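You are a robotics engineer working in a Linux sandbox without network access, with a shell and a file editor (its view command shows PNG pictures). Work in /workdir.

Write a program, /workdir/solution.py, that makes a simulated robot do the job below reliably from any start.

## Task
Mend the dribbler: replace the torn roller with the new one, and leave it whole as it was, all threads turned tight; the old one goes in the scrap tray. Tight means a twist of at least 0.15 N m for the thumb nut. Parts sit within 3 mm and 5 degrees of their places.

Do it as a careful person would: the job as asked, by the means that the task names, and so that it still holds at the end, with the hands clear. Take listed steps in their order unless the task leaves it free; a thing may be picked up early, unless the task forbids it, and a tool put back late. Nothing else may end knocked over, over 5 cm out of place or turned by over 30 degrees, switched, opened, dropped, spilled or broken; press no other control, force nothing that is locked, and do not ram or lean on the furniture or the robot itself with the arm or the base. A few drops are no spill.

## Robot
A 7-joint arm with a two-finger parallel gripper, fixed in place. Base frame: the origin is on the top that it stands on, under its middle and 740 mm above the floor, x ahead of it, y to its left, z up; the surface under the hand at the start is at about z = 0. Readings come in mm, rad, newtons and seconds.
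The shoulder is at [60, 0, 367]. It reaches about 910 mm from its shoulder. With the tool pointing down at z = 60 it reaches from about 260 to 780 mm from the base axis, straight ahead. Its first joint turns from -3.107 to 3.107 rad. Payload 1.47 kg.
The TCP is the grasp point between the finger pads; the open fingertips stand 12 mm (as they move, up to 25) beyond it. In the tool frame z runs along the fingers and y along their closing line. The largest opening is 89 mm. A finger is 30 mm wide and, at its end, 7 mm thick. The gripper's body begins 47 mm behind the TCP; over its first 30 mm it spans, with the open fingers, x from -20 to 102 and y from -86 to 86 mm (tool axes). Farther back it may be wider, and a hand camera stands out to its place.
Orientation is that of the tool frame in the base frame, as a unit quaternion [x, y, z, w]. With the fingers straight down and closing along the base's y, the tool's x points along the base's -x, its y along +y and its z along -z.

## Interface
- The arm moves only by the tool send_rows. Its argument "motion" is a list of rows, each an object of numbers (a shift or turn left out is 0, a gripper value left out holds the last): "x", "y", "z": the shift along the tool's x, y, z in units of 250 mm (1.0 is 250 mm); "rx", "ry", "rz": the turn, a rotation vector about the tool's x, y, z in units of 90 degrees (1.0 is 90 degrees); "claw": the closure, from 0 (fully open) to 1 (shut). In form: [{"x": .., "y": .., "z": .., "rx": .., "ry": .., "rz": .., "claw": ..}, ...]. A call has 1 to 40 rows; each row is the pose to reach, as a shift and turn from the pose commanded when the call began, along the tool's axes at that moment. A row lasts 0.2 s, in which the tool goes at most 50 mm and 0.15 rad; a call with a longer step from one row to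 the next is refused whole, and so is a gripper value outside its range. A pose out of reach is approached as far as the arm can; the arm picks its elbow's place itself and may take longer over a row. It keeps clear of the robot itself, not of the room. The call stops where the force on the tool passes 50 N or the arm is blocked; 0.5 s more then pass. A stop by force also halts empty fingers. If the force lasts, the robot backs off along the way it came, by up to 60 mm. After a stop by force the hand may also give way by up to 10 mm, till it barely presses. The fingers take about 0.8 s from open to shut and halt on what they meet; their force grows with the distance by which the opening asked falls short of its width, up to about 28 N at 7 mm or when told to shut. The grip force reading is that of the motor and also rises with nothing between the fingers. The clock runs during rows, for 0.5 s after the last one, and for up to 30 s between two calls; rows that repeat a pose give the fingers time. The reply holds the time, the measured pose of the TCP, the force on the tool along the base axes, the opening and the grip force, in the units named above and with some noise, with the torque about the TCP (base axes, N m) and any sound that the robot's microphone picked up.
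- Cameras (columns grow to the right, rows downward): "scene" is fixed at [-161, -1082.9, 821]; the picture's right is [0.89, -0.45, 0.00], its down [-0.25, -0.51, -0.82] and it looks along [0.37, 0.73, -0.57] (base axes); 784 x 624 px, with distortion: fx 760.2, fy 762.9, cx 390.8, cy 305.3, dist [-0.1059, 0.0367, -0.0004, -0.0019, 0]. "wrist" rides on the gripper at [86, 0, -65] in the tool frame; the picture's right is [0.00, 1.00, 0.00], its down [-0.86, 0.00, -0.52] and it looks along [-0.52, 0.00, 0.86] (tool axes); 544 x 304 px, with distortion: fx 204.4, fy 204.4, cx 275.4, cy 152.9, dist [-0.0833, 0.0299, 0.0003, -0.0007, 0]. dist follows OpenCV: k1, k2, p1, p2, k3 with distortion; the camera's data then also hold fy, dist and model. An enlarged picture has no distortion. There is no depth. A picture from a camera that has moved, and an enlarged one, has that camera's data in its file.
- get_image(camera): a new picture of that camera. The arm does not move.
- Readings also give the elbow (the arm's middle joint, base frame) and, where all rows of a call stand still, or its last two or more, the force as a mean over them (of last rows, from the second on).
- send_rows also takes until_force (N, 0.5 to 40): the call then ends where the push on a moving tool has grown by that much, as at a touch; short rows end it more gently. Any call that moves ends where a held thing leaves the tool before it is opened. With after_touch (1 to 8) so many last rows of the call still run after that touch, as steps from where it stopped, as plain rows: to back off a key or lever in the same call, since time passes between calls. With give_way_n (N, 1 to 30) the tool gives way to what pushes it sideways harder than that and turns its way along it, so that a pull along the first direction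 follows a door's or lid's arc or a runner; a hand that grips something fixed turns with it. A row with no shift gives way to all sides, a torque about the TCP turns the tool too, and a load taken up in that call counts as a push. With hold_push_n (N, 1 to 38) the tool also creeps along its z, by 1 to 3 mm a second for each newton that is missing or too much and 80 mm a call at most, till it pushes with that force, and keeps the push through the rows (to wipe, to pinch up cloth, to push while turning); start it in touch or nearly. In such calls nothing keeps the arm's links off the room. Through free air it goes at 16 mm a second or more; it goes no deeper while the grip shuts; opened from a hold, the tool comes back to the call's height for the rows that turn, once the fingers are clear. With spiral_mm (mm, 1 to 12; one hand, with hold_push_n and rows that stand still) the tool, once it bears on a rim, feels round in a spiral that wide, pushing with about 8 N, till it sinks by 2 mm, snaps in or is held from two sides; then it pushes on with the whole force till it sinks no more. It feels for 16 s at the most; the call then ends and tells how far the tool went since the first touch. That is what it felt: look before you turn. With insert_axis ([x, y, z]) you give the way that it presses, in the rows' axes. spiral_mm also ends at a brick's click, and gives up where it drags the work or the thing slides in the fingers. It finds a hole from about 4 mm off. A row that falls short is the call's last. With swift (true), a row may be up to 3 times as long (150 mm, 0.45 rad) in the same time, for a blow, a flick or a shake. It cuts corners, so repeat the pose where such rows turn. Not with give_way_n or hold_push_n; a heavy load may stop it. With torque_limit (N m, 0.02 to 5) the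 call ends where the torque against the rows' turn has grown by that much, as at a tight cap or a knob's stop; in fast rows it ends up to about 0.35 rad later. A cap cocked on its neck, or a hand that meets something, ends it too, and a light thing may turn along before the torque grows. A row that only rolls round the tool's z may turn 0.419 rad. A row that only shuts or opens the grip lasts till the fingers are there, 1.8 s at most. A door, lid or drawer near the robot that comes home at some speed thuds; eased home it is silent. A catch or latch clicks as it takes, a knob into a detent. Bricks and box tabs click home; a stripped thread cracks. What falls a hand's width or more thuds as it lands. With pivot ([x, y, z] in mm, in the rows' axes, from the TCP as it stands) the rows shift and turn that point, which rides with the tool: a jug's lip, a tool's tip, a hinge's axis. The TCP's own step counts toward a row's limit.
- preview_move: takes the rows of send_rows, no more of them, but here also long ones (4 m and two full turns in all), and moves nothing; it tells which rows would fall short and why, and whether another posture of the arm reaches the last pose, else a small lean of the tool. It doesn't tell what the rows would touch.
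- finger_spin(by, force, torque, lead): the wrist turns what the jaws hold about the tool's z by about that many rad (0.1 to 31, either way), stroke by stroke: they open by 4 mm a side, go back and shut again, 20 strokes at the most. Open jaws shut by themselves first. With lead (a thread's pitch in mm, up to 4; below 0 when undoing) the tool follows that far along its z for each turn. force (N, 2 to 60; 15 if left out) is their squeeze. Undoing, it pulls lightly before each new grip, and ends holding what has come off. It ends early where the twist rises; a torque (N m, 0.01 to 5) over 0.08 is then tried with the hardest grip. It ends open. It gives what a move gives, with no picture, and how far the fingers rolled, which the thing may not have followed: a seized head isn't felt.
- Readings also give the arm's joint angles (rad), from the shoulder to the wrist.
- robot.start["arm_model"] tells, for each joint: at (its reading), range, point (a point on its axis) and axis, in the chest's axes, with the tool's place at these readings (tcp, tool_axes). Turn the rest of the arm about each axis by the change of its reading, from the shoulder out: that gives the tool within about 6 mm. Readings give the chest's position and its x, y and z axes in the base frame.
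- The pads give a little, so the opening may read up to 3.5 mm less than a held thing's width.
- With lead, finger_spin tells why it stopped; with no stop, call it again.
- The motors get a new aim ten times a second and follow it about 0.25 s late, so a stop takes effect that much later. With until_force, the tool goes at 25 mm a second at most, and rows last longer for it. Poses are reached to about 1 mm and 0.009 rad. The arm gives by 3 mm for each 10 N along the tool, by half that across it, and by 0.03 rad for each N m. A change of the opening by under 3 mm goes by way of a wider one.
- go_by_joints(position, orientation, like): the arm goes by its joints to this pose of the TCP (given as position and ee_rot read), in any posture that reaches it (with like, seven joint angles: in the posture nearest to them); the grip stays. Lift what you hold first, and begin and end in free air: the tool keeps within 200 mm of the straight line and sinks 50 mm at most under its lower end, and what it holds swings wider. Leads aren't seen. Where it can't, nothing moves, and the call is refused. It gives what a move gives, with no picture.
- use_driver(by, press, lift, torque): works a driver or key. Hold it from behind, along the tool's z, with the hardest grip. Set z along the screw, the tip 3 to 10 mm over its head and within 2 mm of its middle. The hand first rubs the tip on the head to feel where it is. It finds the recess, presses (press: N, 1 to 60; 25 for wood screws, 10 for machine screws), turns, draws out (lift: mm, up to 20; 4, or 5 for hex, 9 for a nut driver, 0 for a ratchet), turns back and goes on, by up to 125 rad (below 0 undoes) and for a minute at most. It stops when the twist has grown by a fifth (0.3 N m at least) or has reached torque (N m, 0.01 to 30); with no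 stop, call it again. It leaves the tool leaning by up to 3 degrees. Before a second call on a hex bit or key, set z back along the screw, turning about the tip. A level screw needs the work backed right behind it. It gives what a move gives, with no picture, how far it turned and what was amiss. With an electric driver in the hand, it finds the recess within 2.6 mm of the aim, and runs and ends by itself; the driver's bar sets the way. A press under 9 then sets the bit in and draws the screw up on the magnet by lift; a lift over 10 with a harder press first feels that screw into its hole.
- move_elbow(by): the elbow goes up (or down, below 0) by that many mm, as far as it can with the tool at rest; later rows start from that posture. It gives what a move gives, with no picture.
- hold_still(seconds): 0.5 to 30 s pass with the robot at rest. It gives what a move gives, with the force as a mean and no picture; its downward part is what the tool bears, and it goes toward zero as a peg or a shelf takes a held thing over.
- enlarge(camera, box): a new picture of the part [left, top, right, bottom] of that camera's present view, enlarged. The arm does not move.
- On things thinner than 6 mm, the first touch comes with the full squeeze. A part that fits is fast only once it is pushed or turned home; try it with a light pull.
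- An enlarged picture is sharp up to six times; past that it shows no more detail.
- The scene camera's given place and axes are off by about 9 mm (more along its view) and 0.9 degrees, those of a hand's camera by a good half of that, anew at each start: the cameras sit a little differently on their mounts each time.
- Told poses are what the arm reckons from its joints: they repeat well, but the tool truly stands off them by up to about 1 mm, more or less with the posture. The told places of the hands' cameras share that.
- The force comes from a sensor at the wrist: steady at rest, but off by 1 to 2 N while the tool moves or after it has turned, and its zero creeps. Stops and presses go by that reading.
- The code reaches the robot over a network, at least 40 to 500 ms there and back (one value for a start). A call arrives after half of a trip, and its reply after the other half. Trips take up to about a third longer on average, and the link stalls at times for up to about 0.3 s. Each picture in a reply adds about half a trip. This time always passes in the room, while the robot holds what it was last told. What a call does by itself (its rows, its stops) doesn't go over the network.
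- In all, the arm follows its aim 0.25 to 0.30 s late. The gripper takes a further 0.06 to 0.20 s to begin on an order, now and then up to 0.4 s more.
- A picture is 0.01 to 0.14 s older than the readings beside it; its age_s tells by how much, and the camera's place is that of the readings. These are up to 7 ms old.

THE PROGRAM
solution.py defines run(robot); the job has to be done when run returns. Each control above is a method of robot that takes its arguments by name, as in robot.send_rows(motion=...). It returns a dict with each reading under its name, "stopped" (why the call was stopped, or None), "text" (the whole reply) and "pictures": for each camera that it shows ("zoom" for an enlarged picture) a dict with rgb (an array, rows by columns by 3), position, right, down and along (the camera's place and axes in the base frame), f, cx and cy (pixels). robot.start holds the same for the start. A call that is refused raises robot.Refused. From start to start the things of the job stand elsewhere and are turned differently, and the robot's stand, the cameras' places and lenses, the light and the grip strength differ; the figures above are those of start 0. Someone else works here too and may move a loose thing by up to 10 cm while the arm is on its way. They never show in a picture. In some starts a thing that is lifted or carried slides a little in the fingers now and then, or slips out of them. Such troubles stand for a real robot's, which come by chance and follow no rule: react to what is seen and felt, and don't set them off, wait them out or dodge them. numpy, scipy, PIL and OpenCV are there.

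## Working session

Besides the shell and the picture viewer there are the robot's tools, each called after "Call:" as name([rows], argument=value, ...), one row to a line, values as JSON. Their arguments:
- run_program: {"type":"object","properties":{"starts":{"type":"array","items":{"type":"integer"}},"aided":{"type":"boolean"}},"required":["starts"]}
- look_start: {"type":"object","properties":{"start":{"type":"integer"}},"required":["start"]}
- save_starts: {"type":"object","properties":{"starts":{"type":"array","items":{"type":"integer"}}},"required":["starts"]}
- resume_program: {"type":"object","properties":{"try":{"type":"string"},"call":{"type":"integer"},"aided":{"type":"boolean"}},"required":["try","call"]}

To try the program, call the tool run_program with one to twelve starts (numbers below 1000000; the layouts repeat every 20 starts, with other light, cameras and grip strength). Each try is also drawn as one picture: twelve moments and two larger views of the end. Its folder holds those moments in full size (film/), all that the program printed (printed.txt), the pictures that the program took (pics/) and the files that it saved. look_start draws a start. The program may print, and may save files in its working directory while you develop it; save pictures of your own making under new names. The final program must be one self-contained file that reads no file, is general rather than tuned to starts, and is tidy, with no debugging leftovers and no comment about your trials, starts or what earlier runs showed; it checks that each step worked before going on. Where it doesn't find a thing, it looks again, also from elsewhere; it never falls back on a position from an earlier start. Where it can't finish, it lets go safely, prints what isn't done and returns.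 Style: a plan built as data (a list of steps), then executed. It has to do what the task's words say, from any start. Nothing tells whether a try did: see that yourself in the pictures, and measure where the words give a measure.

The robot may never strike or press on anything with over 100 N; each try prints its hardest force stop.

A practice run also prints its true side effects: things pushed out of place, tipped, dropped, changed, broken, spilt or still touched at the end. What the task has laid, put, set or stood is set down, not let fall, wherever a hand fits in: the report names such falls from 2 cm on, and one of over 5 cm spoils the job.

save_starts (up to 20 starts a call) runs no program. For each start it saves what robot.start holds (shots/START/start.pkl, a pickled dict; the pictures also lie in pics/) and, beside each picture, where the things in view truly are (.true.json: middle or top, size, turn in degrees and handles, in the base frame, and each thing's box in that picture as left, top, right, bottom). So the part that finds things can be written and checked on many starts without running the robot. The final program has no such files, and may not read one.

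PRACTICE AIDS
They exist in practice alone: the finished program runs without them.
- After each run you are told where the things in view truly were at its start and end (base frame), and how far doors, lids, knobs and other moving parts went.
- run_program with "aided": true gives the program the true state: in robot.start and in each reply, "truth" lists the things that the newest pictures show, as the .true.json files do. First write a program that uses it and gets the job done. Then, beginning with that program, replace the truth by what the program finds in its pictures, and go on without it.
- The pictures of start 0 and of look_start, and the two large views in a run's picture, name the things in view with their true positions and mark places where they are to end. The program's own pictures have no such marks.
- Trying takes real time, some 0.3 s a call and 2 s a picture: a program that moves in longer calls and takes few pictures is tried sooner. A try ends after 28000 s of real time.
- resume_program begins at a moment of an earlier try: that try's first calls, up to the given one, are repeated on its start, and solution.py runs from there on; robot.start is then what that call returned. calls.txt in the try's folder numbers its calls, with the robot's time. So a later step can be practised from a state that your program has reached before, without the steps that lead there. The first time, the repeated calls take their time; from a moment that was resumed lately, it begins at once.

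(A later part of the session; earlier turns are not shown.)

```bash
cd /workdir; cat sol_vision.py
```

```text
"""Mend the dribbler: take it apart, scrap the torn roller, fit the new one, build it up again.

Lengths are in mm and angles in rad, in the base frame. A part's place is the foot of its bore.
"""
from collections import namedtuple
from dataclasses import dataclass

import cv2
import numpy as np
from scipy import ndimage
from scipy.optimize import least_squares, minimize
from scipy.spatial.transform import Rotation

UP = np.array([0.0, 0.0, 1.0])
FLAT = np.array([1.0, 1.0, 0.0])

Pose = namedtuple("Pose", "place yaw")
Sighting = namedtuple("Sighting", "place yaw score")


class Failure(Exception):
    """A step did not work."""


# ---------------------------------------------------------------- geometry

def wrap(angle):
    return (angle + np.pi) % (2 * np.pi) - np.pi


def heading(yaw):
    return np.array([np.cos(yaw), np.sin(yaw), 0.0])


def bearing(vector):
    return np.arctan2(vector[1], vector[0])


def apart(a, b):
    """Distance over the table."""
    return np.linalg.norm((a - b) * FLAT, axis=-1)


def turned(yaw):
    return Rotation.from_rotvec(yaw * UP).as_matrix()


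def tool_axes(yaw, lean=0.0):
    """Fingers down with the camera's side toward yaw; lean tips them toward that side."""
    return turned(yaw) @ np.diag([1.0, -1.0, -1.0]) @ Rotation.from_rotvec([0, lean, 0]).as_matrix()


def grid(centre, reach, step):
    """A level square of points around the centre."""
    ticks = np.arange(-(reach // step), reach // step + 1) * step
    x, y = np.meshgrid(ticks, ticks, indexing="ij")
    return centre + np.stack([x, y, 0 * x], axis=-1)


# An outline is a list of points on a thing's edges, each with the edge's direction.

def arc(radius, z, count, x=0.0, span=2 * np.pi):
    a = (np.arange(count) + 0.5 - count / 2) * span / count
    return np.c_[x + radius * np.cos(a), radius * np.sin(a), z + 0 * a, -np.sin(a), np.cos(a), 0 * a]


def line(start, end, count=16):
    start, way = np.array(start, float), np.subtract(end, start)
    along = (np.arange(count)[:, None] + 0.5) / count
    return np.c_[start + along * way, np.tile(way / np.linalg.norm(way), (count, 1))]


def rectangle(half_x, half_y, z, corner, x=0.0):
    a, b = half_x - corner, half_y - corner
    return np.vstack([line([x - a, s * half_y, z], [x + a, s * half_y, z]) for s in (1, -1)]
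                     + [line([x + s * half_x, -b, z], [x + s * half_x, b, z]) for s in (1, -1)])


# ---------------------------------------------------------------- the things of the job

@dataclass(frozen=True, eq=False)
class Part:
    name: str
    outline: np.ndarray
    colour: str
    width: float
    height: float
    hang: float             # the TCP's height over the part's foot in a grip
    seat: tuple             # its place on the dribbler: along from the shaft, and height
    length: float = 0.0     # from bore to bore, if it has two
    grip_at: float = 0.0    # the grip's distance from the first bore


STUD = 48.0                 # from the shaft to the stud
PIN_TOP = 104.0             # height of the shaft and the stud
PITCH = 0.8
THREAD = 4.8                # the nut's way down the stud
BUSH = np.vstack([arc(10, 15, 32), arc(7.3, 15, 24), arc(3.2, 15, 24)])
ROLLER_END = np.vstack([arc(10, 54, 32), arc(5.7, 56, 24), arc(3.15, 56, 24)])

NUT = Part("thumb nut", np.vstack([arc(11.7, 16, 48), arc(2.75, 16, 24)]),
           "red", width=24, height=16, hang=29.5, seat=(STUD, 96))
PLATE = Part("side plate", np.vstack([BUSH, arc(2.8, 5, 24, STUD), arc(12.5, 5, 20, STUD, np.pi),
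                                      line([12, 12.5, 5], [STUD, 12.5, 5]),
                                      line([12, -12.5, 5], [STUD, -12.5, 5])]),
             "pale", width=25, height=15, hang=25.5, seat=(0, 91), length=STUD, grip_at=18)
GEAR = Part("drive gear", np.vstack([arc(18.9, 8.5, 40), arc(7.5, 13, 20), arc(3.2, 13, 24)]),
            "pale", width=37, height=13, hang=25.5, seat=(0, 77))
TORN = Part("torn roller", ROLLER_END, "pale", width=20, height=56, hang=59, seat=(0, 21))
NEW = Part("new roller", ROLLER_END, "blue", width=20, height=56, hang=59, seat=(0, 21))

BOARD_HALF, BOARD_TOP = (75, 50), 11.5
BOARD = rectangle(*BOARD_HALF, BOARD_TOP, 6, x=25 - STUD)    # around the stud's foot
TRAY_HALF, TRAY_FLOOR, TRAY_RIM = (66, 56), 4.0, 30.0
TRAY = rectangle(*TRAY_HALF, TRAY_RIM, 16)


# ---------------------------------------------------------------- pictures

def camera_axes(picture):
    return np.array([picture["right"], picture["down"], picture["along"]], float)


class View:
    """A picture with its camera.

    The correction is a shift and a turn of the camera in its own axes, then a shift in the base frame.
    """

    def __init__(self, picture, correction):
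        axes = camera_axes(picture)
        self.picture = picture
        self.position = picture["position"] + correction[:3] @ axes + correction[6:]
        self.axes = Rotation.from_rotvec(correction[3:6]).as_matrix() @ axes
        self.focal = np.array([picture["f"], picture.get("fy", picture["f"])])
        self.centre = np.array([picture["cx"], picture["cy"]])
        self.distortion = picture.get("dist", np.zeros(5))
        self.size = np.array(picture["rgb"].shape[1::-1])

    def project(self, points):
        local = (points - self.position) @ self.axes.T
        depth = np.maximum(local[..., 2], 1e-3)
        x, y = np.clip(local[..., 0] / depth, -3, 3), np.clip(local[..., 1] / depth, -3, 3)
        k1, k2, p1, p2, k3 = self.distortion
        r = x * x + y * y
        bent = [x * k + 2 * p1 * x * y + p2 * (r + 2 * x * x), y * k + p1 * (r + 2 * y * y) + 2 * p2 * x * y]
        return np.stack(bent, axis=-1) * self.focal + self.centre

    def scale(self, point):
        """Pixels per mm at a point."""
        return self.focal[0] / max((point - self.position) @ self.axes[2], 50.0)

    def shows(self, points):
        pixels = self.project(points)
        return np.all((pixels > 1) & (pixels < self.size - 2), axis=-1)

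    def sample(self, image, points):
        """The image's values where a two-dimensional array of points appears."""
        pixels = self.project(points).astype(np.float32)
        return cv2.remap(image.astype(np.float32, copy=False), pixels[..., 0], pixels[..., 1], cv2.INTER_LINEAR)

    def coloured(self, colour):
        """Mask of a colour, judged against the dark grey table that fills the picture's darker part."""
        rgb = cv2.GaussianBlur(self.picture["rgb"].astype(np.float32), (0, 0), 0.8) + 5
        level = rgb.max(axis=2)
        table = np.median(rgb[level <= np.percentile(level, 45)], axis=0)
        r, g, b = np.moveaxis(rgb * table.mean() / table, 2, 0)
        return {"red": (r - g > 0.2 * r + 8) & (g - b < 0.45 * (r - g)),
                "blue": b - r > 0.3 * b + 8,
                "pale": level > 1.2 * table.max()}[colour]

    def edges(self, blur, power=1.0):
        """Edge directions as doubled angles; with power 1 all clear edges count alike."""
        image = cv2.GaussianBlur(np.sqrt(self.picture["rgb"].astype(np.float32) + 8), (0, 0), max(blur, 1.0))
        gx, gy = cv2.Sobel(image, -1, 1, 0), cv2.Sobel(image, -1, 0, 1)
        energy = (gx * gx + gy * gy).sum(axis=2)
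        doubled = np.dstack([(gx * gx - gy * gy).sum(axis=2), (2 * gx * gy).sum(axis=2)])
        return (doubled / ((energy + 9 * np.median(energy) + 1e-4) ** power)[..., None]).astype(np.float32)

    def agreement(self, edges, outline, places, axes):
        """How well the outline lies on the picture's edges at each of the places."""
        points, ways = outline[:, :3] @ axes.T, outline[:, 3:] @ axes.T
        scores = []
        for batch in np.array_split(places, len(places) // 4000 + 1):
            spots = batch[:, None] + points
            way = self.project(spots + 0.1 * ways) - self.project(spots)
            angle = 2 * np.arctan2(way[..., 1], way[..., 0])
            found = self.sample(edges, spots)
            scores.append(-(found[..., 0] * np.cos(angle) + found[..., 1] * np.sin(angle)).mean(axis=1))
        return np.concatenate(scores)

    def guesses(self, outline, places, yaws, blur, count):
        """The best few poses of an outline that lie well apart."""
        if not len(places):
            return []
        edges = self.edges(blur)
        scores = np.array([self.agreement(edges, outline, places, turned(yaw)) for yaw in yaws])
        best, found = scores.max(axis=0), []
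        while len(found) < count and best.max() > 0:
            i = best.argmax()
            found.append(Sighting(places[i], yaws[scores[:, i].argmax()], best[i]))
            best[apart(places, places[i]) < 20] = 0
        return found

    def match(self, outline, near, reach, yaws=(0.0,), step=0.8):
        """The outline's best pose within reach of a place, at that place's height."""
        blur = 0.55 * step * self.scale(near + outline[:, :3].mean(axis=0))
        first = self.guesses(outline, grid(near, reach, step).reshape(-1, 3), yaws, blur, 1)
        if not first:
            return Sighting(near, yaws[0], 0.0)
        sharp = self.edges(blur * 2 / 3, 0.7)

        def pose(x):
            return first[0].place + [x[0], x[1], 0], first[0].yaw + (x[2] / 30 if len(x) > 2 else 0)

        def misfit(x):
            place, yaw = pose(x)
            return -self.agreement(sharp, outline, place[None], turned(yaw))[0]

        place, yaw = pose(descend(misfit, 2 if len(yaws) == 1 else 3, step / 2))
        return Sighting(place, yaw, self.agreement(self.edges(blur), outline, place[None], turned(yaw))[0])

    def spot(self, outline, colour, height, centre, reach, step, yaws=(0.0,), count=1):
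        """Guesses for a thing that shows a colour at a height over its place."""
        places = grid(centre, reach, step)
        mask = ndimage.binary_dilation(self.coloured(colour), iterations=2)
        places = places[self.sample(mask, places + height * UP) > 0.5]
        return self.guesses(outline, places, yaws, 0.5 * step * self.scale(centre), count)


def descend(cost, count, step):
    """The nearest minimum of a cost of some numbers, starting from zero."""
    simplex = np.vstack([np.zeros(count), step * np.eye(count)])
    return minimize(cost, simplex[0], method="Nelder-Mead",
                    options=dict(initial_simplex=simplex, xatol=0.02, fatol=1e-3)).x
```

```bash
cd /workdir; cat sol_robot.py; cat mk.sh; cat devlog.py
```

```text
# ---------------------------------------------------------------- the arm

class Arm:
    """Moves the tool to poses given as position, yaw and lean, and watches what it holds."""

    FULL_OPENING = 88.9

    def __init__(self, robot):
        self.robot = robot
        self.model = {key: np.array(value) for key, value in robot.start["arm_model"].items()}
        self.chest = np.array(robot.start["chest position"]), np.array(robot.start["chest axes"]).T
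        self.shoulder = (self.chest[0] + self.chest[1] @ self.model["point"][0]) * FLAT
        self.held_width = None
        self.lean = 0.0
        self.read(robot.start)

    def read(self, reply, aim=None):
        """Take in a reply. Without an aim, the commanded pose is the measured one."""
        self.position = np.array(reply["position"], float)
        self.axes = Rotation.from_quat(reply["ee_rot"]).as_matrix()
        self.joints = np.array(reply["joint angles"])
        self.opening = reply["grip_width"]
        self.aim = aim or (self.position, self.axes)
        if self.held_width and abs(self.opening - self.held_width) > 4:
            self.held_width = None
            raise Failure("the part slipped out of the fingers")

    @property
    def yaw(self):
        return bearing(self.aim[1][:, 1]) + np.pi / 2

    def outward(self, position):
        """The yaw that has the camera on the far side, with the wrist in mid range."""
        return bearing(position - self.shoulder)

    def radius(self, position):
        return apart(position, self.shoulder)

    def forward(self, joints):
        model = self.model
        axes = model["axis"] / np.linalg.norm(model["axis"], axis=1)[:, None]
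        turn, shift = np.eye(3), np.zeros(3)
        for step, point in zip(Rotation.from_rotvec(axes * (joints - model["at"])[:, None]).as_matrix(),
                               model["point"]):
            shift, turn = shift + turn @ (point - step @ point), turn @ step
        origin, chest = self.chest
        return origin + chest @ (turn @ model["tcp"] + shift), chest @ turn @ model["tool_axes"].T

    def posture(self, position, yaw, lean=0.0):
        """Joint angles with the elbow upright for a pose, and whether they reach it."""
        axes, (low, high) = tool_axes(yaw, lean), self.model["range"].T

        def miss(joints):
            at, facing = self.forward(joints)
            return np.r_[at - position, 200 * Rotation.from_matrix(facing @ axes.T).as_rotvec(), 3 * joints[2]]

        outward = self.outward(position)
        first = np.clip([outward, 0.3, 0, 1.7, 0, 1.2, wrap(outward - yaw)], low + 0.01, high - 0.01)
        result = least_squares(miss, first, bounds=(low, high))
        return result.x, np.linalg.norm(result.fun[:6]) < 1

    def swing(self, position, yaw):
        """Go by the joints into the plain posture for an upright pose."""
        axes = tool_axes(yaw)
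        reply = self.robot.go_by_joints(position=position.tolist(),
                                        orientation=Rotation.from_matrix(axes).as_quat().tolist(),
                                        like=self.posture(position, yaw)[0].tolist())
        self.lean = 0.0
        self.read(reply, None if reply["stopped"] else (position, axes))

    def send(self, poses, opening=None, **options):
        """Run through poses; tell whether a stop that the options ask for ended the call."""
        origin, axes = self.aim
        rows = []
        for position, facing in poses:
            shift = axes.T @ (position - origin) / 250
            turn = Rotation.from_matrix(axes.T @ facing).as_rotvec() / (np.pi / 2)
            rows.append(dict(zip(("x", "y", "z", "rx", "ry", "rz"), map(float, np.r_[shift, turn]))))
            if opening is not None:
                rows[-1]["claw"] = float(np.clip(1 - opening / self.FULL_OPENING, 0, 1))
        return self.send_rows(rows, poses[-1], **options)

    def send_rows(self, rows, end, **options):
        origin, axes = self.aim
        reply = self.robot.send_rows(motion=rows, **options)
        stop, short = reply["stopped"] or "", "out of reach" in reply["text"]
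        if "as far along as the tool got" in reply["text"]:
            way = (end[0] - origin) / max(np.linalg.norm(end[0] - origin), 1e-6)
            end = origin + way * (way @ (reply["position"] - origin)), axes
        elif stop or short or "hold_push_n" in options:
            end = None
        self.read(reply, end)
        if short:
            raise Failure("a pose is out of reach")
        if stop and not (options and ("asked" in stop or "hold_push_n" in options)):
            raise Failure(f"the arm was stopped: {stop}")
        return bool(stop)

    def move(self, position, yaw=None, lean=None, opening=None, step=40.0, **options):
        """Go in a straight line, turning the way round that keeps the wrist within its range."""
        origin, yaw_now, lean_now, turn = self.aim[0], self.yaw, self.lean, 0.0
        if yaw is not None:
            outward = self.outward(origin)
            twist = self.joints[6] + wrap(outward - yaw_now - self.joints[6])
            turn = wrap(self.outward(position) - outward) + twist - wrap(self.outward(position) - yaw)
        tip = 0.0 if lean is None else lean - lean_now
        count = int(np.ceil(max(np.linalg.norm(position - origin) / step, np.hypot(turn, tip) / 0.13, 1)))
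        poses = [(origin + t * (position - origin), tool_axes(yaw_now + t * turn, lean_now + t * tip))
                 for t in np.arange(1, count + 1) / count]
        self.lean += tip
        size = 20 if abs(turn) > 2.5 else 40
        return any(self.send(poses[i:i + size], opening, **options) for i in range(0, count, size))

    def shift(self, way, **options):
        return self.move(self.aim[0] + way, **options)

    def to_height(self, z, **options):
        return self.move(self.aim[0] * FLAT + z * UP, **options)

    def feel_to(self, z, force):
        """Go slowly to a height; tell whether something was touched on the way."""
        return self.to_height(z, step=4, until_force=force)

    def roll(self, angle, step=0.41, **options):
        """Roll about the fingers' axis; above zero is the way that tightens."""
        count = max(int(np.ceil(abs(angle) / step)), 1)
        rows = [{"rz": float(angle * (i + 1) / count / (np.pi / 2))} for i in range(count)]
        return self.send_rows(rows, (self.aim[0], self.aim[1] @ turned(angle)), **options)

    def wind_to(self, wrist):
        self.roll(wrist - self.joints[6])

    def open(self, width):
        self.held_width = None
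        self.send([self.aim], width)

    def rest(self):
        self.send([self.aim])

    def grip(self, width):
        self.send([self.aim], 0)
        if abs(self.opening - width) > 2.5:
            raise Failure(f"the fingers closed to {self.opening:.0f} mm instead of {width:.0f} mm")
        self.held_width = width


# ---------------------------------------------------------------- the cameras

class Eyes:
    def __init__(self, robot, arm):
        self.robot, self.arm = robot, arm
        self.lenses = robot.start["pictures"]
        self.start = arm.position, arm.axes
        self.corrections = {"wrist": np.zeros(9), "scene": np.zeros(9)}

    def look(self, camera="wrist"):
        return View(self.robot.get_image(camera=camera)["pictures"][camera], self.corrections[camera])

    def zoom(self, point, radius, camera="wrist"):
        """An enlarged picture of what lies within a radius of a point."""
        wide = View(self.lenses[camera], self.corrections[camera])
        if camera == "wrist":
            point = self.start[0] + self.start[1] @ self.arm.axes.T @ (point - self.arm.position)
        half = wide.size / wide.size[1] * np.clip(radius * wide.scale(point), wide.size[1] / 12, wide.size[1] / 2)
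        centre = np.clip(wide.project(point), half, wide.size - half)
        box = [int(round(edge)) for edge in (*(centre - half), *(centre + half))]
        return View(self.robot.enlarge(camera=camera, box=box)["pictures"]["zoom"], self.corrections[camera])

    def tie_to_arm(self, shots):
        """Find how the wrist camera's told place stands off the arm's readings, from shots at several yaws."""
        rows = np.vstack([np.c_[axes, np.eye(3, 2)] for _, _, axes in shots])
        offsets = np.concatenate([picture["position"] - position for picture, position, _ in shots])
        self.corrections["wrist"][6:8] = -np.linalg.lstsq(rows, offsets, rcond=None)[0][3:]

    def calibrate(self, pictures, dribbler):
        """Fit the wrist camera's mount and the dribbler's pose to pictures of the nut and the bush."""
        def view(picture, x):
            return View(picture, np.r_[x[:6], self.corrections["wrist"][6:]])

        def marks(x):
            return np.array([[*x[6:8], 0]]) + [STUD * heading(x[8]) + (NUT.seat[1] + NUT.height) * UP,
                                               (PLATE.seat[1] + PLATE.height) * UP]

        def misses(x):
            out = [0.2 * x[:6] / [4, 4, 8, 0.008, 0.008, 0.008]]
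            for picture, index, pixel in seen:
                camera, mark = view(picture, x), marks(x)[index]
                out.append((camera.project(mark) - pixel) / camera.scale(mark))
            return np.concatenate(out)

        x = np.r_[self.corrections["wrist"][:6], dribbler.place[:2], dribbler.yaw]
        for reach in (14, 5):
            seen = []
            for picture in pictures:
                for index, (outline, top) in enumerate(((NUT.outline, NUT.height), (BUSH, PLATE.height))):
                    found = view(picture, x).match(outline, marks(x)[index] - top * UP, reach)
                    if found.score > 0.35:
                        seen.append((picture, index, view(picture, x).project(found.place + top * UP)))
            x = least_squares(misses, x, loss="soft_l1", f_scale=0.3,
                              x_scale=[1, 1, 1, 0.005, 0.005, 0.005, 1, 1, 0.02]).x
        agreeing = np.sum(np.linalg.norm(misses(x)[6:].reshape(-1, 2), axis=1) < 0.8)
        if agreeing < 2 * len(pictures) - len(pictures) // 3:
            raise Failure("the views of the dribbler do not agree")
        self.corrections["wrist"][:6] = x[:6]
        return Pose(np.r_[x[6:8], 0.0], x[8])


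# ---------------------------------------------------------------- room on the table

class Table:
    """Heights of what stands around the dribbler, on a grid."""

    CELL, REACH = 4.0, 480.0
    SLOPE = 1.8             # unknown things are taken to rise from their edges like the leaflet

    def __init__(self, views, dribbler):
        self.points = grid(dribbler.place, self.REACH, self.CELL)
        board = Pose(dribbler.place + 25 * heading(dribbler.yaw), dribbler.yaw)
        self.seen, busy = np.zeros((2, *self.points.shape[:2]), bool)
        for view in views:
            shown = view.shows(self.points)
            rgb = cv2.GaussianBlur(view.sample(view.picture["rgb"], self.points), (0, 0), 0.8) + 10
            level, warmth = rgb.max(axis=2), np.log(rgb[..., 0] / rgb[..., 2])
            near = shown & (apart(self.points, dribbler.place) < 230)
            bare = near & (level < np.median(level[near]))
            other = (abs(warmth - np.median(warmth[bare])) > 0.17) | (level > 2 * np.median(level[bare]))
            loose = view.sample(view.coloured("red") | view.coloured("blue"), self.points) > 0.3
            busy |= shown & other & ~ndimage.binary_dilation(loose, iterations=3)
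            self.seen |= shown
        busy &= ~self.inside(board, np.add(BOARD_HALF, 20))
        busy = ndimage.binary_opening(busy, iterations=1)
        busy = ndimage.binary_fill_holes(busy | ndimage.binary_closing(busy, iterations=6))
        self.fixed = np.minimum(self.SLOPE * self.CELL * ndimage.distance_transform_edt(busy), 280)
        for pose, half, height in ((board, BOARD_HALF, BOARD_TOP + 5),
                                   (board, (44, 20), NUT.seat[1] + NUT.height),
                                   (Pose(np.array([0.0, 43, 0]), 0.0), (142, 177), 102)):    # the robot's stand
            self.fixed = np.maximum(self.fixed, height * self.inside(pose, half))

    def inside(self, pose, half):
        return np.all(abs((self.points - pose.place) @ turned(pose.yaw))[..., :2] < half, axis=-1)

    def heights(self, tray, parts):
        """The map with the tray and the loose parts in it."""
        heights = np.maximum(self.fixed, TRAY_RIM * self.inside(tray, TRAY_HALF)) if tray else self.fixed
        for part, pose in parts.items():
            middle = Pose(pose.place + part.length / 2 * heading(pose.yaw), pose.yaw)
            covered = self.inside(middle, ((part.width + part.length) / 2, part.width / 2))
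            heights = np.maximum(heights, (pose.place[2] + part.height) * covered)
        return heights

    def distances(self, blocked):
        return self.CELL * ndimage.distance_transform_edt(~blocked)

    def hand_room(self, heights, position, yaws, opening):
        """For each yaw, how far the upright hand at a position stays from everything."""
        gap = opening / 2
        layers = ((-25, -15, 15, gap + 8), (0, -15, 15, gap + 20), (20, -20, 20, gap + 42),
                  (47, -40, 40, gap + 42), (47, 0, 105, 28), (95, -85, 105, 60))
        room = np.full(len(yaws), np.inf)
        for over, back, front, side in layers:
            free = self.distances(heights > max(position[2] + over - 3, 3))
            x, y = np.meshgrid(np.linspace(back, front, 12), np.linspace(-side, side, 12))
            body = np.c_[x.ravel(), y.ravel(), 0 * x.ravel()]
            for i, yaw in enumerate(yaws):
                cells = (position + body @ turned(yaw).T - self.points[0, 0])[:, :2] / self.CELL
                gaps = ndimage.map_coordinates(free, cells.T, order=1, mode="nearest")
                room[i] = min(room[i], gaps.min() - 20 * np.mean(gaps < 1))
        return room
cat sol_vision.py sol_robot.py sol_job.py > final.py
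if [ "$1" = final ]; then cp final.py solution.py; else cat final.py devlog.py > solution.py; fi
python3 -c "import solution"; wc -l final.py


# ---- development logging (not part of the final program)
import json, sys, traceback
class Log:
    def __init__(s,robot): s.robot=robot; s.start=robot.start; s.Refused=robot.Refused; s.f=open('log.jsonl','w'); s.n=0; s.last=robot.start
    def __getattr__(s,name):
        def f(**k):
            st=[x.name for x in traceback.extract_stack() if x.name not in('run','attempt','f','send','send_rows','_run','<lambda>','<genexpr>','more','move')]
            tag='.'.join(st[st.index('run0')+1:] if 'run0' in st else st[-4:])
            r=getattr(s.robot,name)(**k); s.n+=1
            if 'position' in r: s.last=r
            pic=None
            for c,p in r.get('pictures',{}).items():
                pic=f'p{s.n:03d}_{tag}'
                cv2.imwrite(pic+'.png',p['rgb'][:,:,::-1])
                json.dump(dict(cam={a:(b.tolist() if hasattr(b,'tolist') else b) for a,b in p.items() if a!='rgb'},camera=k.get('camera'),truth=r.get('truth'),pos=s.last['position'],q=s.last['ee_rot'],w=s.last['grip_width'],fix=JOB[0].eyes.corrections['wrist'].tolist()),open(pic+'.json','w'))
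            s.f.write(json.dumps(dict(n=s.n,call=name,tag=tag,pic=pic,opt={a:b for a,b in k.items() if a!='motion'},**{a:r.get(a) for a in ('time','position','ee_rot','grip_width','gripper_force','contact_force','wrist_torque','joint angles','stopped','truth')},heard=[l for l in r['text'].split('\n') if 'heard' in l or 'sound' in l]))+'\n'); s.f.flush()
            return r
        return f
JOB=[]
_init=Job.__init__
def _i(s,r): JOB.append(s); _init(s,r)
Job.__init__=_i
_match=View.match
def _m(s,outline,near,reach,*a,**k):
    r=_match(s,outline,near,reach,*a,**k)
    open('match.txt','a').write(f"{JOB[0].arm.robot.n} {len(outline)} near {np.round(near,1)} d {np.round((r.place-near)[:2],1)} yaw {np.degrees(r.yaw):.1f} q {r.score:.2f}\n"); return r
View.match=_m
_run=run
def run0(robot): _run(robot)
def run(robot):
    L=Log(robot)
    try: run0(L)
    except Exception: print(traceback.format_exc()[-900:])
    print('t',L.last['time'],'calls',L.n)
```

```bash
cd /workdir; cat sol_job.py
```

```text
# ---------------------------------------------------------------- the job

SURVEY = 400.0              # the TCP's height for wide views, well over the leaflet
CLEAR = 130.0               # what travels stays this high, over the dribbler
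PADS = 16.0                 # from the TCP to the middle of the closed pads
CAMERA = (86.0, 0.0, -65.0)  # the wrist camera in the tool frame
SEEN = 0.5                  # least agreement of an outline with a picture
TIGHT = 0.22                # N m to reach on the nut, safely over the 0.15 asked
ALL_ROUND = np.radians(np.arange(0, 360, 6))

Hold = namedtuple("Hold", "part offset turn")     # the held part's foot in the tool frame; its yaw less the tool's


def grip_position(part, pose, yaw, lean):
    """The TCP's place that has the middle of the pads on a part."""
    pads = pose.place + part.grip_at * heading(pose.yaw) + (part.hang - PADS) * UP
    return pads - PADS * tool_axes(yaw, lean)[:, 2]


class Job:
    def __init__(self, robot):
        self.arm = Arm(robot)
        self.eyes = Eyes(robot, self.arm)
        self.overviews = []
        self.regrip = False                         # the present grip has proved bad
        self.dribbler = self.table = self.tray = self.hold = None
        self.loose = {}                             # parts off the dribbler, where they were last known
        self.mounted = {NUT, PLATE, GEAR, TORN}

    # ---- places

    def seat(self, part):
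        along, height = part.seat
        return Pose(self.dribbler.place + along * heading(self.dribbler.yaw) + height * UP, self.dribbler.yaw)

    def middle(self):
        return self.dribbler.place + STUD / 2 * heading(self.dribbler.yaw)

    def along(self, pose):
        """Of the two tool yaws along a pose's direction, the one that suits the wrist."""
        return pose.yaw + np.pi * (np.cos(pose.yaw - self.arm.outward(pose.place)) < 0)

    def heights(self, without=None):
        return self.table.heights(self.tray, {p: pose for p, pose in self.loose.items() if p is not without})

    def free_spot(self, part):
        """A bare place near the dribbler with room for the hand."""
        table, heights = self.table, self.heights(part)
        low, tall = table.distances((heights > 3) | ~table.seen), table.distances(heights > 70)
        radius = self.arm.radius(table.points)
        merit = np.minimum(np.minimum(low / 70, tall / 120), 1) - apart(table.points, self.middle()) / 2000
        merit[(radius < 290) | (radius > 600) | (low < 45)] = -np.inf
        if np.isinf(merit.max()):
            raise Failure("there is no free place on the table")
        return table.points.reshape(-1, 3)[merit.argmax()]

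    def roomiest_yaw(self, part, position):
        outward = self.arm.outward(position)
        twists = np.arange(-2.4, 2.41, 0.15)
        room = self.table.hand_room(self.heights(part), position, outward + twists, part.width + 16)
        return outward + twists[np.argmax(np.minimum(room, 25) - 3 * abs(twists))]

    def lean_for(self, position, yaw):
        """The least lean that reaches a position and the air over it."""
        beyond = position + 12 * heading(self.arm.outward(position))
        for lean in (0.0, 0.25, 0.5, 0.75):
            if all(self.arm.posture(beyond + rise * UP, yaw, lean)[1] for rise in (0, CLEAR)):
                return lean
        raise Failure("the part is out of reach")

    # ---- moving about

    def travel(self, position, yaw, lean=0.0, opening=None):
        """Go over everything to above a position."""
        arm = self.arm
        height = CLEAR + (self.hold.part.hang if self.hold else 25)
        if arm.aim[0][2] < height - 1:
            arm.to_height(height)
        arm.move(position * FLAT + max(height, position[2]) * UP, yaw, lean, opening)

    def view_from_above(self, place, height, twist=0.0):
        """Bring the wrist camera high over a place, as far as the arm easily reaches."""
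        arm, outward = self.arm, self.arm.outward(place)
        radius = np.clip(arm.radius(place), 260, 600)
        self.travel(arm.shoulder + radius * heading(outward) + height * UP, outward + twist,
                    np.clip((arm.radius(place) - radius) / 400, 0, 0.5))
        return self.eyes.look()

    # ---- finding things

    def find_dribbler(self):
        arm = self.arm
        arm.to_height(SURVEY)
        for camera, twist in (("scene", None), ("wrist", None), ("wrist", 0.0), ("scene", None),
                              ("wrist", 1.6), ("wrist", -1.6)):
            if twist is not None:
                arm.swing(arm.aim[0], arm.outward(arm.position) + twist)
            view = self.eyes.look(camera)
            for guess in view.spot(BOARD, "red", 108, arm.shoulder, 750, 5, ALL_ROUND, 8):
                board = guess.place + BOARD[None, :, :3] * [0.8, 0.8, 1] @ turned(guess.yaw).T
                if guess.score < 0.4 or view.sample(view.coloured("red"), board).mean() > 0.3:
                    continue
                self.dribbler = self.confirm_dribbler(guess.place, camera)
                if self.dribbler:
                    return
        raise Failure("the dribbler is not in sight")

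    def confirm_dribbler(self, stud, camera):
        """The dribbler's pose, if a close picture shows the nut there and the bush beside it."""
        view = self.eyes.zoom(stud + 105 * UP, 75, camera)
        nut = view.match(NUT.outline, stud * FLAT + NUT.seat[1] * UP, 20)
        places = grid(nut.place * FLAT + PLATE.seat[1] * UP, STUD + 5, 0.8)
        places = places[abs(apart(places, nut.place) - STUD) < 5]
        for bush in view.guesses(BUSH, places, [0.0], 0.45 * view.scale(nut.place), 1):
            if min(nut.score, bush.score) > 0.35 and nut.score + bush.score > 0.85:
                return Pose(bush.place * FLAT, bearing(nut.place - bush.place))
        return None

    def measure_dribbler(self):
        """View the dribbler from all sides, which also shows how the wrist camera truly sits."""
        arm, eyes = self.arm, self.eyes
        arm.to_height(SURVEY)
        arm.swing(self.middle() + SURVEY * UP, arm.outward(self.middle()))
        self.overviews = [eyes.look()]
        guesses = self.overviews[0].spot(BOARD, "red", 108, self.seat(NUT).place * FLAT, 70, 3,
                                         self.dribbler.yaw + np.radians(np.arange(-24, 25, 4)))
        seen = guesses and self.confirm_dribbler(guesses[0].place, "wrist")
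        if not seen:
            raise Failure("the dribbler is not under the hand")
        self.dribbler = seen
        middle, outward = self.middle(), arm.outward(self.middle())
        arm.move(middle + SURVEY * UP, outward, 0.5)
        self.overviews.append(eyes.look())
        shots = []
        for height, twist, radius in ((260, 0, 58), (170, 2.0, 46), (170, 0, 46), (170, -2.0, 46)):
            arm.move(middle + height * UP - 10 * heading(outward + twist), outward + twist, 0.0, opening=50)
            arm.rest()
            shots.append((eyes.zoom(self.middle() + 108 * UP, radius).picture, arm.position, arm.axes))
            if len(shots) == 1:
                self.dribbler = eyes.calibrate([shots[0][0]], self.dribbler)
        eyes.tie_to_arm(shots)
        self.dribbler = eyes.calibrate([shot[0] for shot in shots], self.dribbler)

    def survey(self):
        """Map the table, and find the tray and the new roller before anything is undone."""
        views = [View(view.picture, self.eyes.corrections["wrist"]) for view in self.overviews]
        self.table = Table(views, self.dribbler)
        self.tray = self.search(self.tray_in, "scrap tray", self.middle(), views)
        self.loose[NEW] = self.search(lambda view, camera: self.part_in(view, camera, NEW, self.middle(), 480),
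                                      NEW.name, self.middle(), [])

    def search(self, finder, name, around, views):
        """Try a finder on the given views, then on new ones from several places."""
        def more():
            for view in views:
                yield view, "wrist"
            yield self.view_from_above(around, 300), "wrist"
            yield self.eyes.look("scene"), "scene"
            for twist in (1.7, -1.7):
                yield self.view_from_above(around, SURVEY, twist), "wrist"
                yield self.eyes.look("scene"), "scene"

        for view, camera in more():
            found = finder(view, camera)
            if found:
                return Pose(found.place, found.yaw)
        raise Failure(f"the {name} is not in sight")

    def tray_in(self, view, camera):
        for guess in view.spot(TRAY, "red", 10, self.middle(), 480, 5, ALL_ROUND[:30], 3):
            floor = guess.place + grid(10 * UP, 40, 8) @ turned(guess.yaw).T
            if guess.score > 0.35 and view.sample(view.coloured("red"), floor).mean() > 0.6:
                return view.match(TRAY, guess.place, 6, guess.yaw + np.radians([-4, 0, 4]), step=2)
        return None

    def part_in(self, view, camera, part, around, reach):
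        """Pick likely places of a standing part from a wide view and check each in a close one."""
        yaws = ALL_ROUND[::2] if part.length else [0.0]
        for guess in view.spot(part.outline, part.colour, part.height, around * FLAT, reach, 2, yaws, 8):
            found = self.sight(part, guess, 12, camera)
            if found and not (part is TORN and NEW in self.loose and apart(found.place, self.loose[NEW].place) < 15):
                return found
        return None

    def sight(self, part, pose, reach, camera="wrist"):
        """The part's pose in a close picture, if it stands within reach of the given one."""
        middle = pose.place + part.length / 2 * heading(pose.yaw) + part.height * UP
        view = self.eyes.zoom(middle, (part.width + part.length) / 2 + reach + 4, camera)
        yaws = pose.yaw + np.radians(np.arange(-12, 13, 3) if part.length else [0])
        found = view.match(part.outline, pose.place, reach, yaws)
        return found if found.score > (SEEN if part is not GEAR else 0.8 * SEEN) else None

    # ---- taking and leaving parts

    def grip_turn(self, part, pose):
        """Yaw and lean of the tool for gripping a loose part."""
        position = pose.place + part.hang * UP
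        outward = self.arm.outward(position)
        if part.length:
            return self.along(pose), 0.0
        lean = self.lean_for(position, outward)
        return (outward if lean else self.roomiest_yaw(part, position)), lean

    def approach(self, part):
        """Come down to just over a loose part, following it by sight; returns where to grip it."""
        arm = self.arm
        for _ in range(4):
            pose = self.loose[part]
            yaw, lean = self.grip_turn(part, pose)
            self.travel(grip_position(part, pose, yaw, lean), yaw, lean, part.width + 16)
            for reach in (25, 6):
                found = self.sight(part, self.loose[part], reach)
                if not found or apart(found.place, pose.place) > 12:
                    break
                self.loose[part] = Pose(found.place, found.yaw)
                position = grip_position(part, found, yaw + found.yaw - pose.yaw, lean)
                arm.move(position * FLAT + (pose.place[2] + part.height + 42) * UP, yaw + found.yaw - pose.yaw)
            else:
                return position
            self.loose[part] = Pose(found.place, found.yaw) if found else self.search(
                lambda view, camera: self.part_in(view, camera, part, pose.place, 260), part.name, pose.place, [])
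        raise Failure(f"the {part.name} does not stay in place")

    def take(self, part):
        """Grip a part, on the dribbler or off it, and lift it clear."""
        arm = self.arm
        if self.hold and self.hold.part is part:
            return
        if part in self.mounted:
            pose = self.seat(part)
            position = grip_position(part, pose, pose.yaw, 0.0)
            self.travel(position, self.along(pose), 0.0, part.width + 16)
            arm.to_height(pose.place[2] + part.height + 32)
        else:
            position = self.approach(part)
            pose = self.loose[part]
        if arm.feel_to(position[2], 8) and arm.position[2] > position[2] + 3:
            raise Failure(f"the fingers met something on their way down to the {part.name}")
        arm.grip(part.width)
        if part in self.loose:
            pose = self.sight(part, pose, 4) or pose
        self.lift(part, pose)

    def lift(self, part, pose):
        arm = self.arm
        self.hold = Hold(part, arm.axes.T @ (pose.place - arm.position), pose.yaw - arm.yaw)
        self.regrip = False
        if part in self.mounted:
            if arm.to_height(PIN_TOP + 4 + part.hang, step=5, until_force=15):
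                self.hold = None
                raise Failure(f"the {part.name} does not come off")
            self.mounted.remove(part)
        self.loose.pop(part, None)
        arm.to_height(CLEAR + part.hang)

    def tool_for(self, place):
        """Where the tool, turned as it is now, has the held part's foot at a place."""
        return place - self.arm.aim[1] @ self.hold.offset

    def set_down(self, place, yaw):
        """Stand the held part on what is at a place, and let go."""
        arm, part = self.arm, self.hold.part
        self.travel(place - tool_axes(yaw, arm.lean) @ self.hold.offset, yaw, arm.lean)
        level = self.tool_for(place)[2]
        arm.to_height(level + (35 if place[2] else 16))
        if not arm.feel_to(level - 8, 4) or arm.position[2] > level + 12:
            raise Failure(f"the {part.name} did not come to rest at the expected height")
        self.loose[part] = Pose(place, arm.yaw + self.hold.turn)
        self.hold = None
        arm.open(part.width + 16)
        arm.to_height(place[2] + part.height + 50)

    def park(self, part):
        """Take a part and stand it on a free place."""
        self.take(part)
        spot, lean = self.free_spot(part), self.arm.lean
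        if part.length:
            yaw = self.along(Pose(spot, self.dribbler.yaw))
            spot = spot - part.length / 2 * heading(yaw + self.hold.turn)
        else:
            yaw = self.arm.outward(spot) if lean > 0.1 else self.roomiest_yaw(part, spot + part.hang * UP)
        self.set_down(spot, yaw)
        found = self.sight(part, self.loose[part], 10)
        if not found:
            raise Failure(f"the {part.name} is not standing where it was put")
        self.loose[part] = Pose(found.place, found.yaw)

    def in_tray(self, place):
        return np.all(abs((place - self.tray.place) @ turned(self.tray.yaw))[:2] < np.subtract(TRAY_HALF, 10))

    def scrap(self, part):
        """Stand a part in the tray."""
        arm = self.arm
        self.take(part)
        self.tray = self.search(self.tray_in, "scrap tray", self.tray.place, [])
        outward = arm.outward(self.tray.place)
        radius = arm.radius(self.tray.place)
        spot = self.tray.place + np.clip(np.clip(radius, 240, 660) - radius, -28, 28) * heading(outward)
        self.set_down(spot + TRAY_FLOOR * UP, outward)
        self.tray = self.search(self.tray_in, "scrap tray", self.tray.place, [])
        if not self.in_tray(spot):
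            self.loose[part] = self.search(lambda view, camera: self.part_in(view, camera, part, spot, 200),
                                           part.name, spot, [])
            if not self.in_tray(self.loose[part].place):
                raise Failure(f"the {part.name} is not in the tray")

    # ---- fitting parts

    def check_hold(self):
        """See whether the held part is still square in the fingers, and note how far it has slid down."""
        arm, (part, offset, turn) = self.arm, self.hold
        arm.rest()
        found = self.sight(part, Pose(arm.position + arm.axes @ offset, arm.yaw + turn), 10)
        if not found:
            return False
        ahead, aside, _ = arm.axes.T @ (found.place - arm.position) - offset
        if ahead > 1.2:
            # Seen from the camera's side, a part that has sunk looks shifted toward that side.
            slide = ahead * (CAMERA[2] + part.height - offset[2]) / (offset[0] + ahead - CAMERA[0])
            self.hold = Hold(part, offset + [0, 0, slide], turn)
        return -1.5 < ahead < 7 and abs(aside) < 1.5

    def bring(self, part, yaw=None):
        """Hold a part over its seat, square in the fingers."""
        arm, seat = self.arm, self.seat(part)
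        for _ in range(3):
            self.take(part)
            if not (arm.lean or self.regrip):
                hand = seat.yaw - self.hold.turn if part.length else self.along(seat) if yaw is None else yaw
                self.travel(seat.place - tool_axes(hand) @ self.hold.offset, hand)
                if self.check_hold():
                    return
            self.park(part)
        raise Failure(f"the {part.name} does not stay square in the fingers")

    def seek_bore(self, level, force):
        self.arm.send([self.arm.aim] * 3, hold_push_n=8, spiral_mm=4)
        self.arm.feel_to(level - 5, force)

    def lower_on_pin(self, part, foot, force):
        """Lower the held part over its pin until its foot is at a height, feeling for the bore if need be."""
        arm = self.arm
        level = self.tool_for(foot * UP)[2]
        arm.to_height(self.tool_for((PIN_TOP + 7) * UP)[2])
        arm.feel_to(level - 5, force)
        for slack in (1.7, 3.0):
            if arm.position[2] > level + slack:
                self.seek_bore(level, force)
        if not -3.5 < arm.position[2] - level < 3.0:
            self.regrip = True
            raise Failure(f"the {part.name} does not go home")

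    def fit(self, part):
        """Put a part on its seat and push it home."""
        if part not in self.mounted:
            self.bring(part)
            self.lower_on_pin(part, part.seat[1], 8)
            self.hold = None
            self.mounted.add(part)
            self.arm.open(part.width + 16)
        self.arm.to_height(CLEAR + 25)

    # ---- the thread

    def comes_free(self):
        """Try the gripped nut with a light pull."""
        arm = self.arm
        height = arm.aim[0][2]
        arm.to_height(height + 3)
        if arm.position[2] > height + 1.8:
            return True
        arm.to_height(height)
        return False

    def unscrew(self):
        arm, seat = self.arm, self.seat(NUT)
        if NUT not in self.mounted:
            return
        self.travel(seat.place, arm.outward(seat.place) - 2.3, 0.0, NUT.width + 12)
        arm.wind_to(2.3)
        level = seat.place[2] + NUT.hang
        if arm.feel_to(level, 8) and arm.position[2] > level + 3:
            raise Failure("the fingers met something on their way down to the nut")
        for stroke in range(14):
            arm.grip(NUT.width)
            arm.shift(UP)
            arm.roll(-4.6)
            risen = min((stroke + 1) * PITCH * 4.6 / (2 * np.pi), THREAD + 0.5)
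            arm.move(seat.place + (NUT.hang + risen) * UP)
            if self.comes_free():
                self.lift(NUT, Pose(seat.place * FLAT + (arm.position[2] - NUT.hang) * UP, arm.yaw))
                return
            arm.open(NUT.width + 10)
            arm.wind_to(2.3)
        raise Failure("the nut does not come off")

    def start_nut(self):
        """Set the nut on the stud and turn it until the thread holds it."""
        arm, seat = self.arm, self.seat(NUT)
        self.bring(NUT, arm.outward(seat.place) + 2.2)
        self.lower_on_pin(NUT, seat.place[2] + THREAD, 5)
        for _ in range(3):
            arm.to_height(arm.position[2] - 1.5)
            arm.roll(2.2 - arm.joints[6], torque_limit=0.1)
            arm.to_height(arm.position[2])
            if not self.comes_free():
                self.hold = None
                self.mounted.add(NUT)
                arm.open(NUT.width + 10)
                return
            arm.wind_to(-2.2)
            arm.feel_to(arm.position[2] - 8, 5)
            self.seek_bore(arm.position[2], 5)
        self.regrip = True
        raise Failure("the thread does not take the nut")

    def regrip_nut(self, risen, wrist):
        arm, seat = self.arm, self.seat(NUT)
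        if apart(arm.position, seat.place) > 5 or arm.position[2] > CLEAR + 10:
            self.travel(seat.place, arm.outward(seat.place) - wrist, 0.0, NUT.width + 12)
        arm.wind_to(wrist)
        arm.move(seat.place + (NUT.hang + risen) * UP, lean=0.0, step=10)
        arm.grip(NUT.width)

    def run_down_nut(self):
        """Turn the nut stroke by stroke until it bears on the plate."""
        arm = self.arm
        for stroke in range(14):
            self.regrip_nut(max(THREAD - 0.56 * (stroke + 1), 0), -2.2)
            arm.shift(-0.6 * UP)
            seated = arm.roll(4.4, torque_limit=0.1)
            arm.open(NUT.width + 10)
            if seated:
                return
        raise Failure("the nut does not come down on the plate")

    def tighten_nut(self):
        arm = self.arm
        for torque in (TIGHT, 0.9 * TIGHT, 0.82 * TIGHT):
            self.regrip_nut(0, -0.8)
            tight = arm.roll(1.6, step=0.05, torque_limit=torque)
            arm.open(NUT.width + 10)
            if tight:
                return
        raise Failure("the twist on the nut does not rise far enough")

    def inspect(self):
        """Draw the hand clear and see that the nut and the plate are down in their places."""
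        arm = self.arm
        self.travel(self.middle() + 170 * UP, arm.outward(self.middle()), 0.0, 50)
        for part in (NUT, PLATE):
            seat = self.seat(part)
            view = self.eyes.zoom(seat.place + part.height * UP, 24)
            found = view.match(BUSH if part is PLATE else part.outline, seat.place, 8)
            if found.score < 0.8 * SEEN or apart(found.place, seat.place) > 1.5:
                raise Failure(f"the {part.name} is not down in its place")
        arm.to_height(CLEAR + 130)

    # ---- trouble

    def recover(self):
        """Come back to a safe state: over everything, with a free part held or with open fingers."""
        arm = self.arm
        if self.hold and not arm.held_width:
            part, self.hold = self.hold.part, None
            if part not in self.mounted:
                self.loose[part] = Pose(arm.position * FLAT, arm.yaw)
        if not self.hold:
            arm.open(max(arm.opening, 20) + 12)
        height = CLEAR + (self.hold.part.hang if self.hold else 25)
        if arm.position[2] < height:
            arm.to_height(height, step=15)

    def give_up(self):
        if self.hold:
            spot = self.free_spot(self.hold.part)
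            self.set_down(spot, self.arm.outward(spot))
        self.arm.to_height(max(self.arm.position[2], CLEAR + 130))


PLAN = [
    ("find the dribbler", Job.find_dribbler),
    ("measure the dribbler", Job.measure_dribbler),
    ("find the tray and the new roller", Job.survey),
    ("unscrew the thumb nut", Job.unscrew),
    ("lay the thumb nut aside", Job.park, NUT),
    ("lay the side plate aside", Job.park, PLATE),
    ("lay the drive gear aside", Job.park, GEAR),
    ("put the torn roller in the scrap tray", Job.scrap, TORN),
    ("fit the new roller", Job.fit, NEW),
    ("fit the drive gear", Job.fit, GEAR),
    ("fit the side plate", Job.fit, PLATE),
    ("start the thumb nut on its thread", Job.start_nut),
    ("run the thumb nut down", Job.run_down_nut),
    ("tighten the thumb nut", Job.tighten_nut),
    ("check the dribbler with the hand clear", Job.inspect),
]
TRIES = 4


def attempt(robot, title, action, *arguments):
    """Run an action and tell whether it worked."""
    try:
        action(*arguments)
    except (Failure, robot.Refused) as trouble:
        print(f"{title}: {trouble}")
        return False
    return True


def run(robot):
    job = Job(robot)
    for index, (title, action, *arguments) in enumerate(PLAN):
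        for _ in range(TRIES):
            if attempt(robot, title, action, job, *arguments):
                break
            attempt(robot, "draw back", job.recover) or attempt(robot, "draw back", job.recover)
        else:
            attempt(robot, "let go", job.give_up)
            print("Not done: " + "; ".join(step[0] for step in PLAN[index:]))
            return
    print("The dribbler is mended and the torn roller is in the scrap tray.")
```

```bash
cd /workdir; ls runs | tail -20; cat show.py; cat runs/014_start117/printed.txt | head -30; ls runs/014_start117 | head -80
```

```text
012_start21
012_start4
012_start5
012_start7
013_start0
013_start16
013_start19
013_start9
014_start101
014_start103
014_start106
014_start108
014_start111
014_start112
014_start113
014_start117
014_start124
014_start138
014_start139
014_start147
import json,sys,numpy as np
from scipy.spatial.transform import Rotation as Rot
d,a,b=sys.argv[1],sys.argv[2],sys.argv[3];names=sys.argv[4:]
L=[json.loads(l) for l in open(f'runs/{d}/log.jsonl')]
if not a.isdigit(): k=[r['n'] for r in L if a in r['tag']][0]; a,b=k,k+int(b)
for r in L:
    if int(a)<=r['n']<=int(b):
        T=' '.join(f"{t['name'].split()[0]}{[int(x) for x in t['centre']]}y{t['yaw']:.0f}t{t['tilt']}" for t in r['truth'] or [] if any(n in t['name'] for n in names) and 'centre' in t)
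        tag='.'.join(r['tag'].split('.')[-3:])
        if r['position']: print(r['n'],tag[-34:],r['position'],'w',r['grip_width'],'F',np.round(r['contact_force']).astype(int).tolist(),'Tz',r['wrist_torque'][2],'j7',round(r['joint angles'][6],1),'STOP' if r['stopped'] else '',T,r['heard'] or '')
        else: print(r['n'],tag[-34:],T)
measure the dribbler: the dribbler is not under the hand
put the torn roller in the scrap tray: the part slipped out of the fingers
put the torn roller in the scrap tray: the torn roller did not come to rest at the expected height
put the torn roller in the scrap tray: the torn roller did not come to rest at the expected height
put the torn roller in the scrap tray: the torn roller did not come to rest at the expected height
let go: the torn roller did not come to rest at the expected height
Not done: put the torn roller in the scrap tray; fit the new roller; fit the drive gear; fit the side plate; start the thumb nut on its thread; run the thumb nut down; tighten the thumb nut; check the dribbler with the hand clear
t 321.1 calls 181
calls.txt
film
film.png
log.jsonl
match.txt
p002_find_dribbler.look.json
p002_find_dribbler.look.png
p003_find_dribbler.confirm_dribbler.zoom.json
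p003_find_dribbler.confirm_dribbler.zoom.png
p006_measure_dribbler.look.json
p006_measure_dribbler.look.png
p007_measure_dribbler.confirm_dribbler.zoom.json
p007_measure_dribbler.confirm_dribbler.zoom.png
p011_measure_dribbler.look.json
p011_measure_dribbler.look.png
p012_measure_dribbler.confirm_dribbler.zoom.json
p012_measure_dribbler.confirm_dribbler.zoom.png
p014_measure_dribbler.look.json
p014_measure_dribbler.look.png
p017_measure_dribbler.zoom.json
p017_measure_dribbler.zoom.png
p020_measure_dribbler.zoom.json
p020_measure_dribbler.zoom.png
p023_measure_dribbler.zoom.json
p023_measure_dribbler.zoom.png
p026_measure_dribbler.zoom.json
p026_measure_dribbler.zoom.png
p028_survey.search.view_from_above.look.json
p028_survey.search.view_from_above.look.png
p029_survey.search.part_in.sight.zoom.json
p029_survey.search.part_in.sight.zoom.png
p110_park.sight.zoom.json
p110_park.sight.zoom.png
p123_park.sight.zoom.json
p123_park.sight.zoom.png
p136_park.sight.zoom.json
p136_park.sight.zoom.png
p147_scrap.take.approach.sight.zoom.json
p147_scrap.take.approach.sight.zoom.png
p149_scrap.take.approach.search.view_from_above.look.json
p149_scrap.take.approach.search.view_from_above.look.png
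p150_scrap.take.approach.search.part_in.sight.zoom.json
p150_scrap.take.approach.search.part_in.sight.zoom.png
p151_scrap.take.approach.search.part_in.sight.zoom.json
p151_scrap.take.approach.search.part_in.sight.zoom.png
p153_scrap.take.approach.sight.zoom.json
p153_scrap.take.approach.sight.zoom.png
p155_scrap.take.approach.sight.zoom.json
p155_scrap.take.approach.sight.zoom.png
p159_scrap.take.sight.zoom.json
p159_scrap.take.sight.zoom.png
p162_scrap.search.view_from_above.look.json
p162_scrap.search.view_from_above.look.png
p168_scrap.search.view_from_above.look.json
p168_scrap.search.view_from_above.look.png
p174_scrap.search.view_from_above.look.json
p174_scrap.search.view_from_above.look.png
pics
printed.txt
solution.py
```

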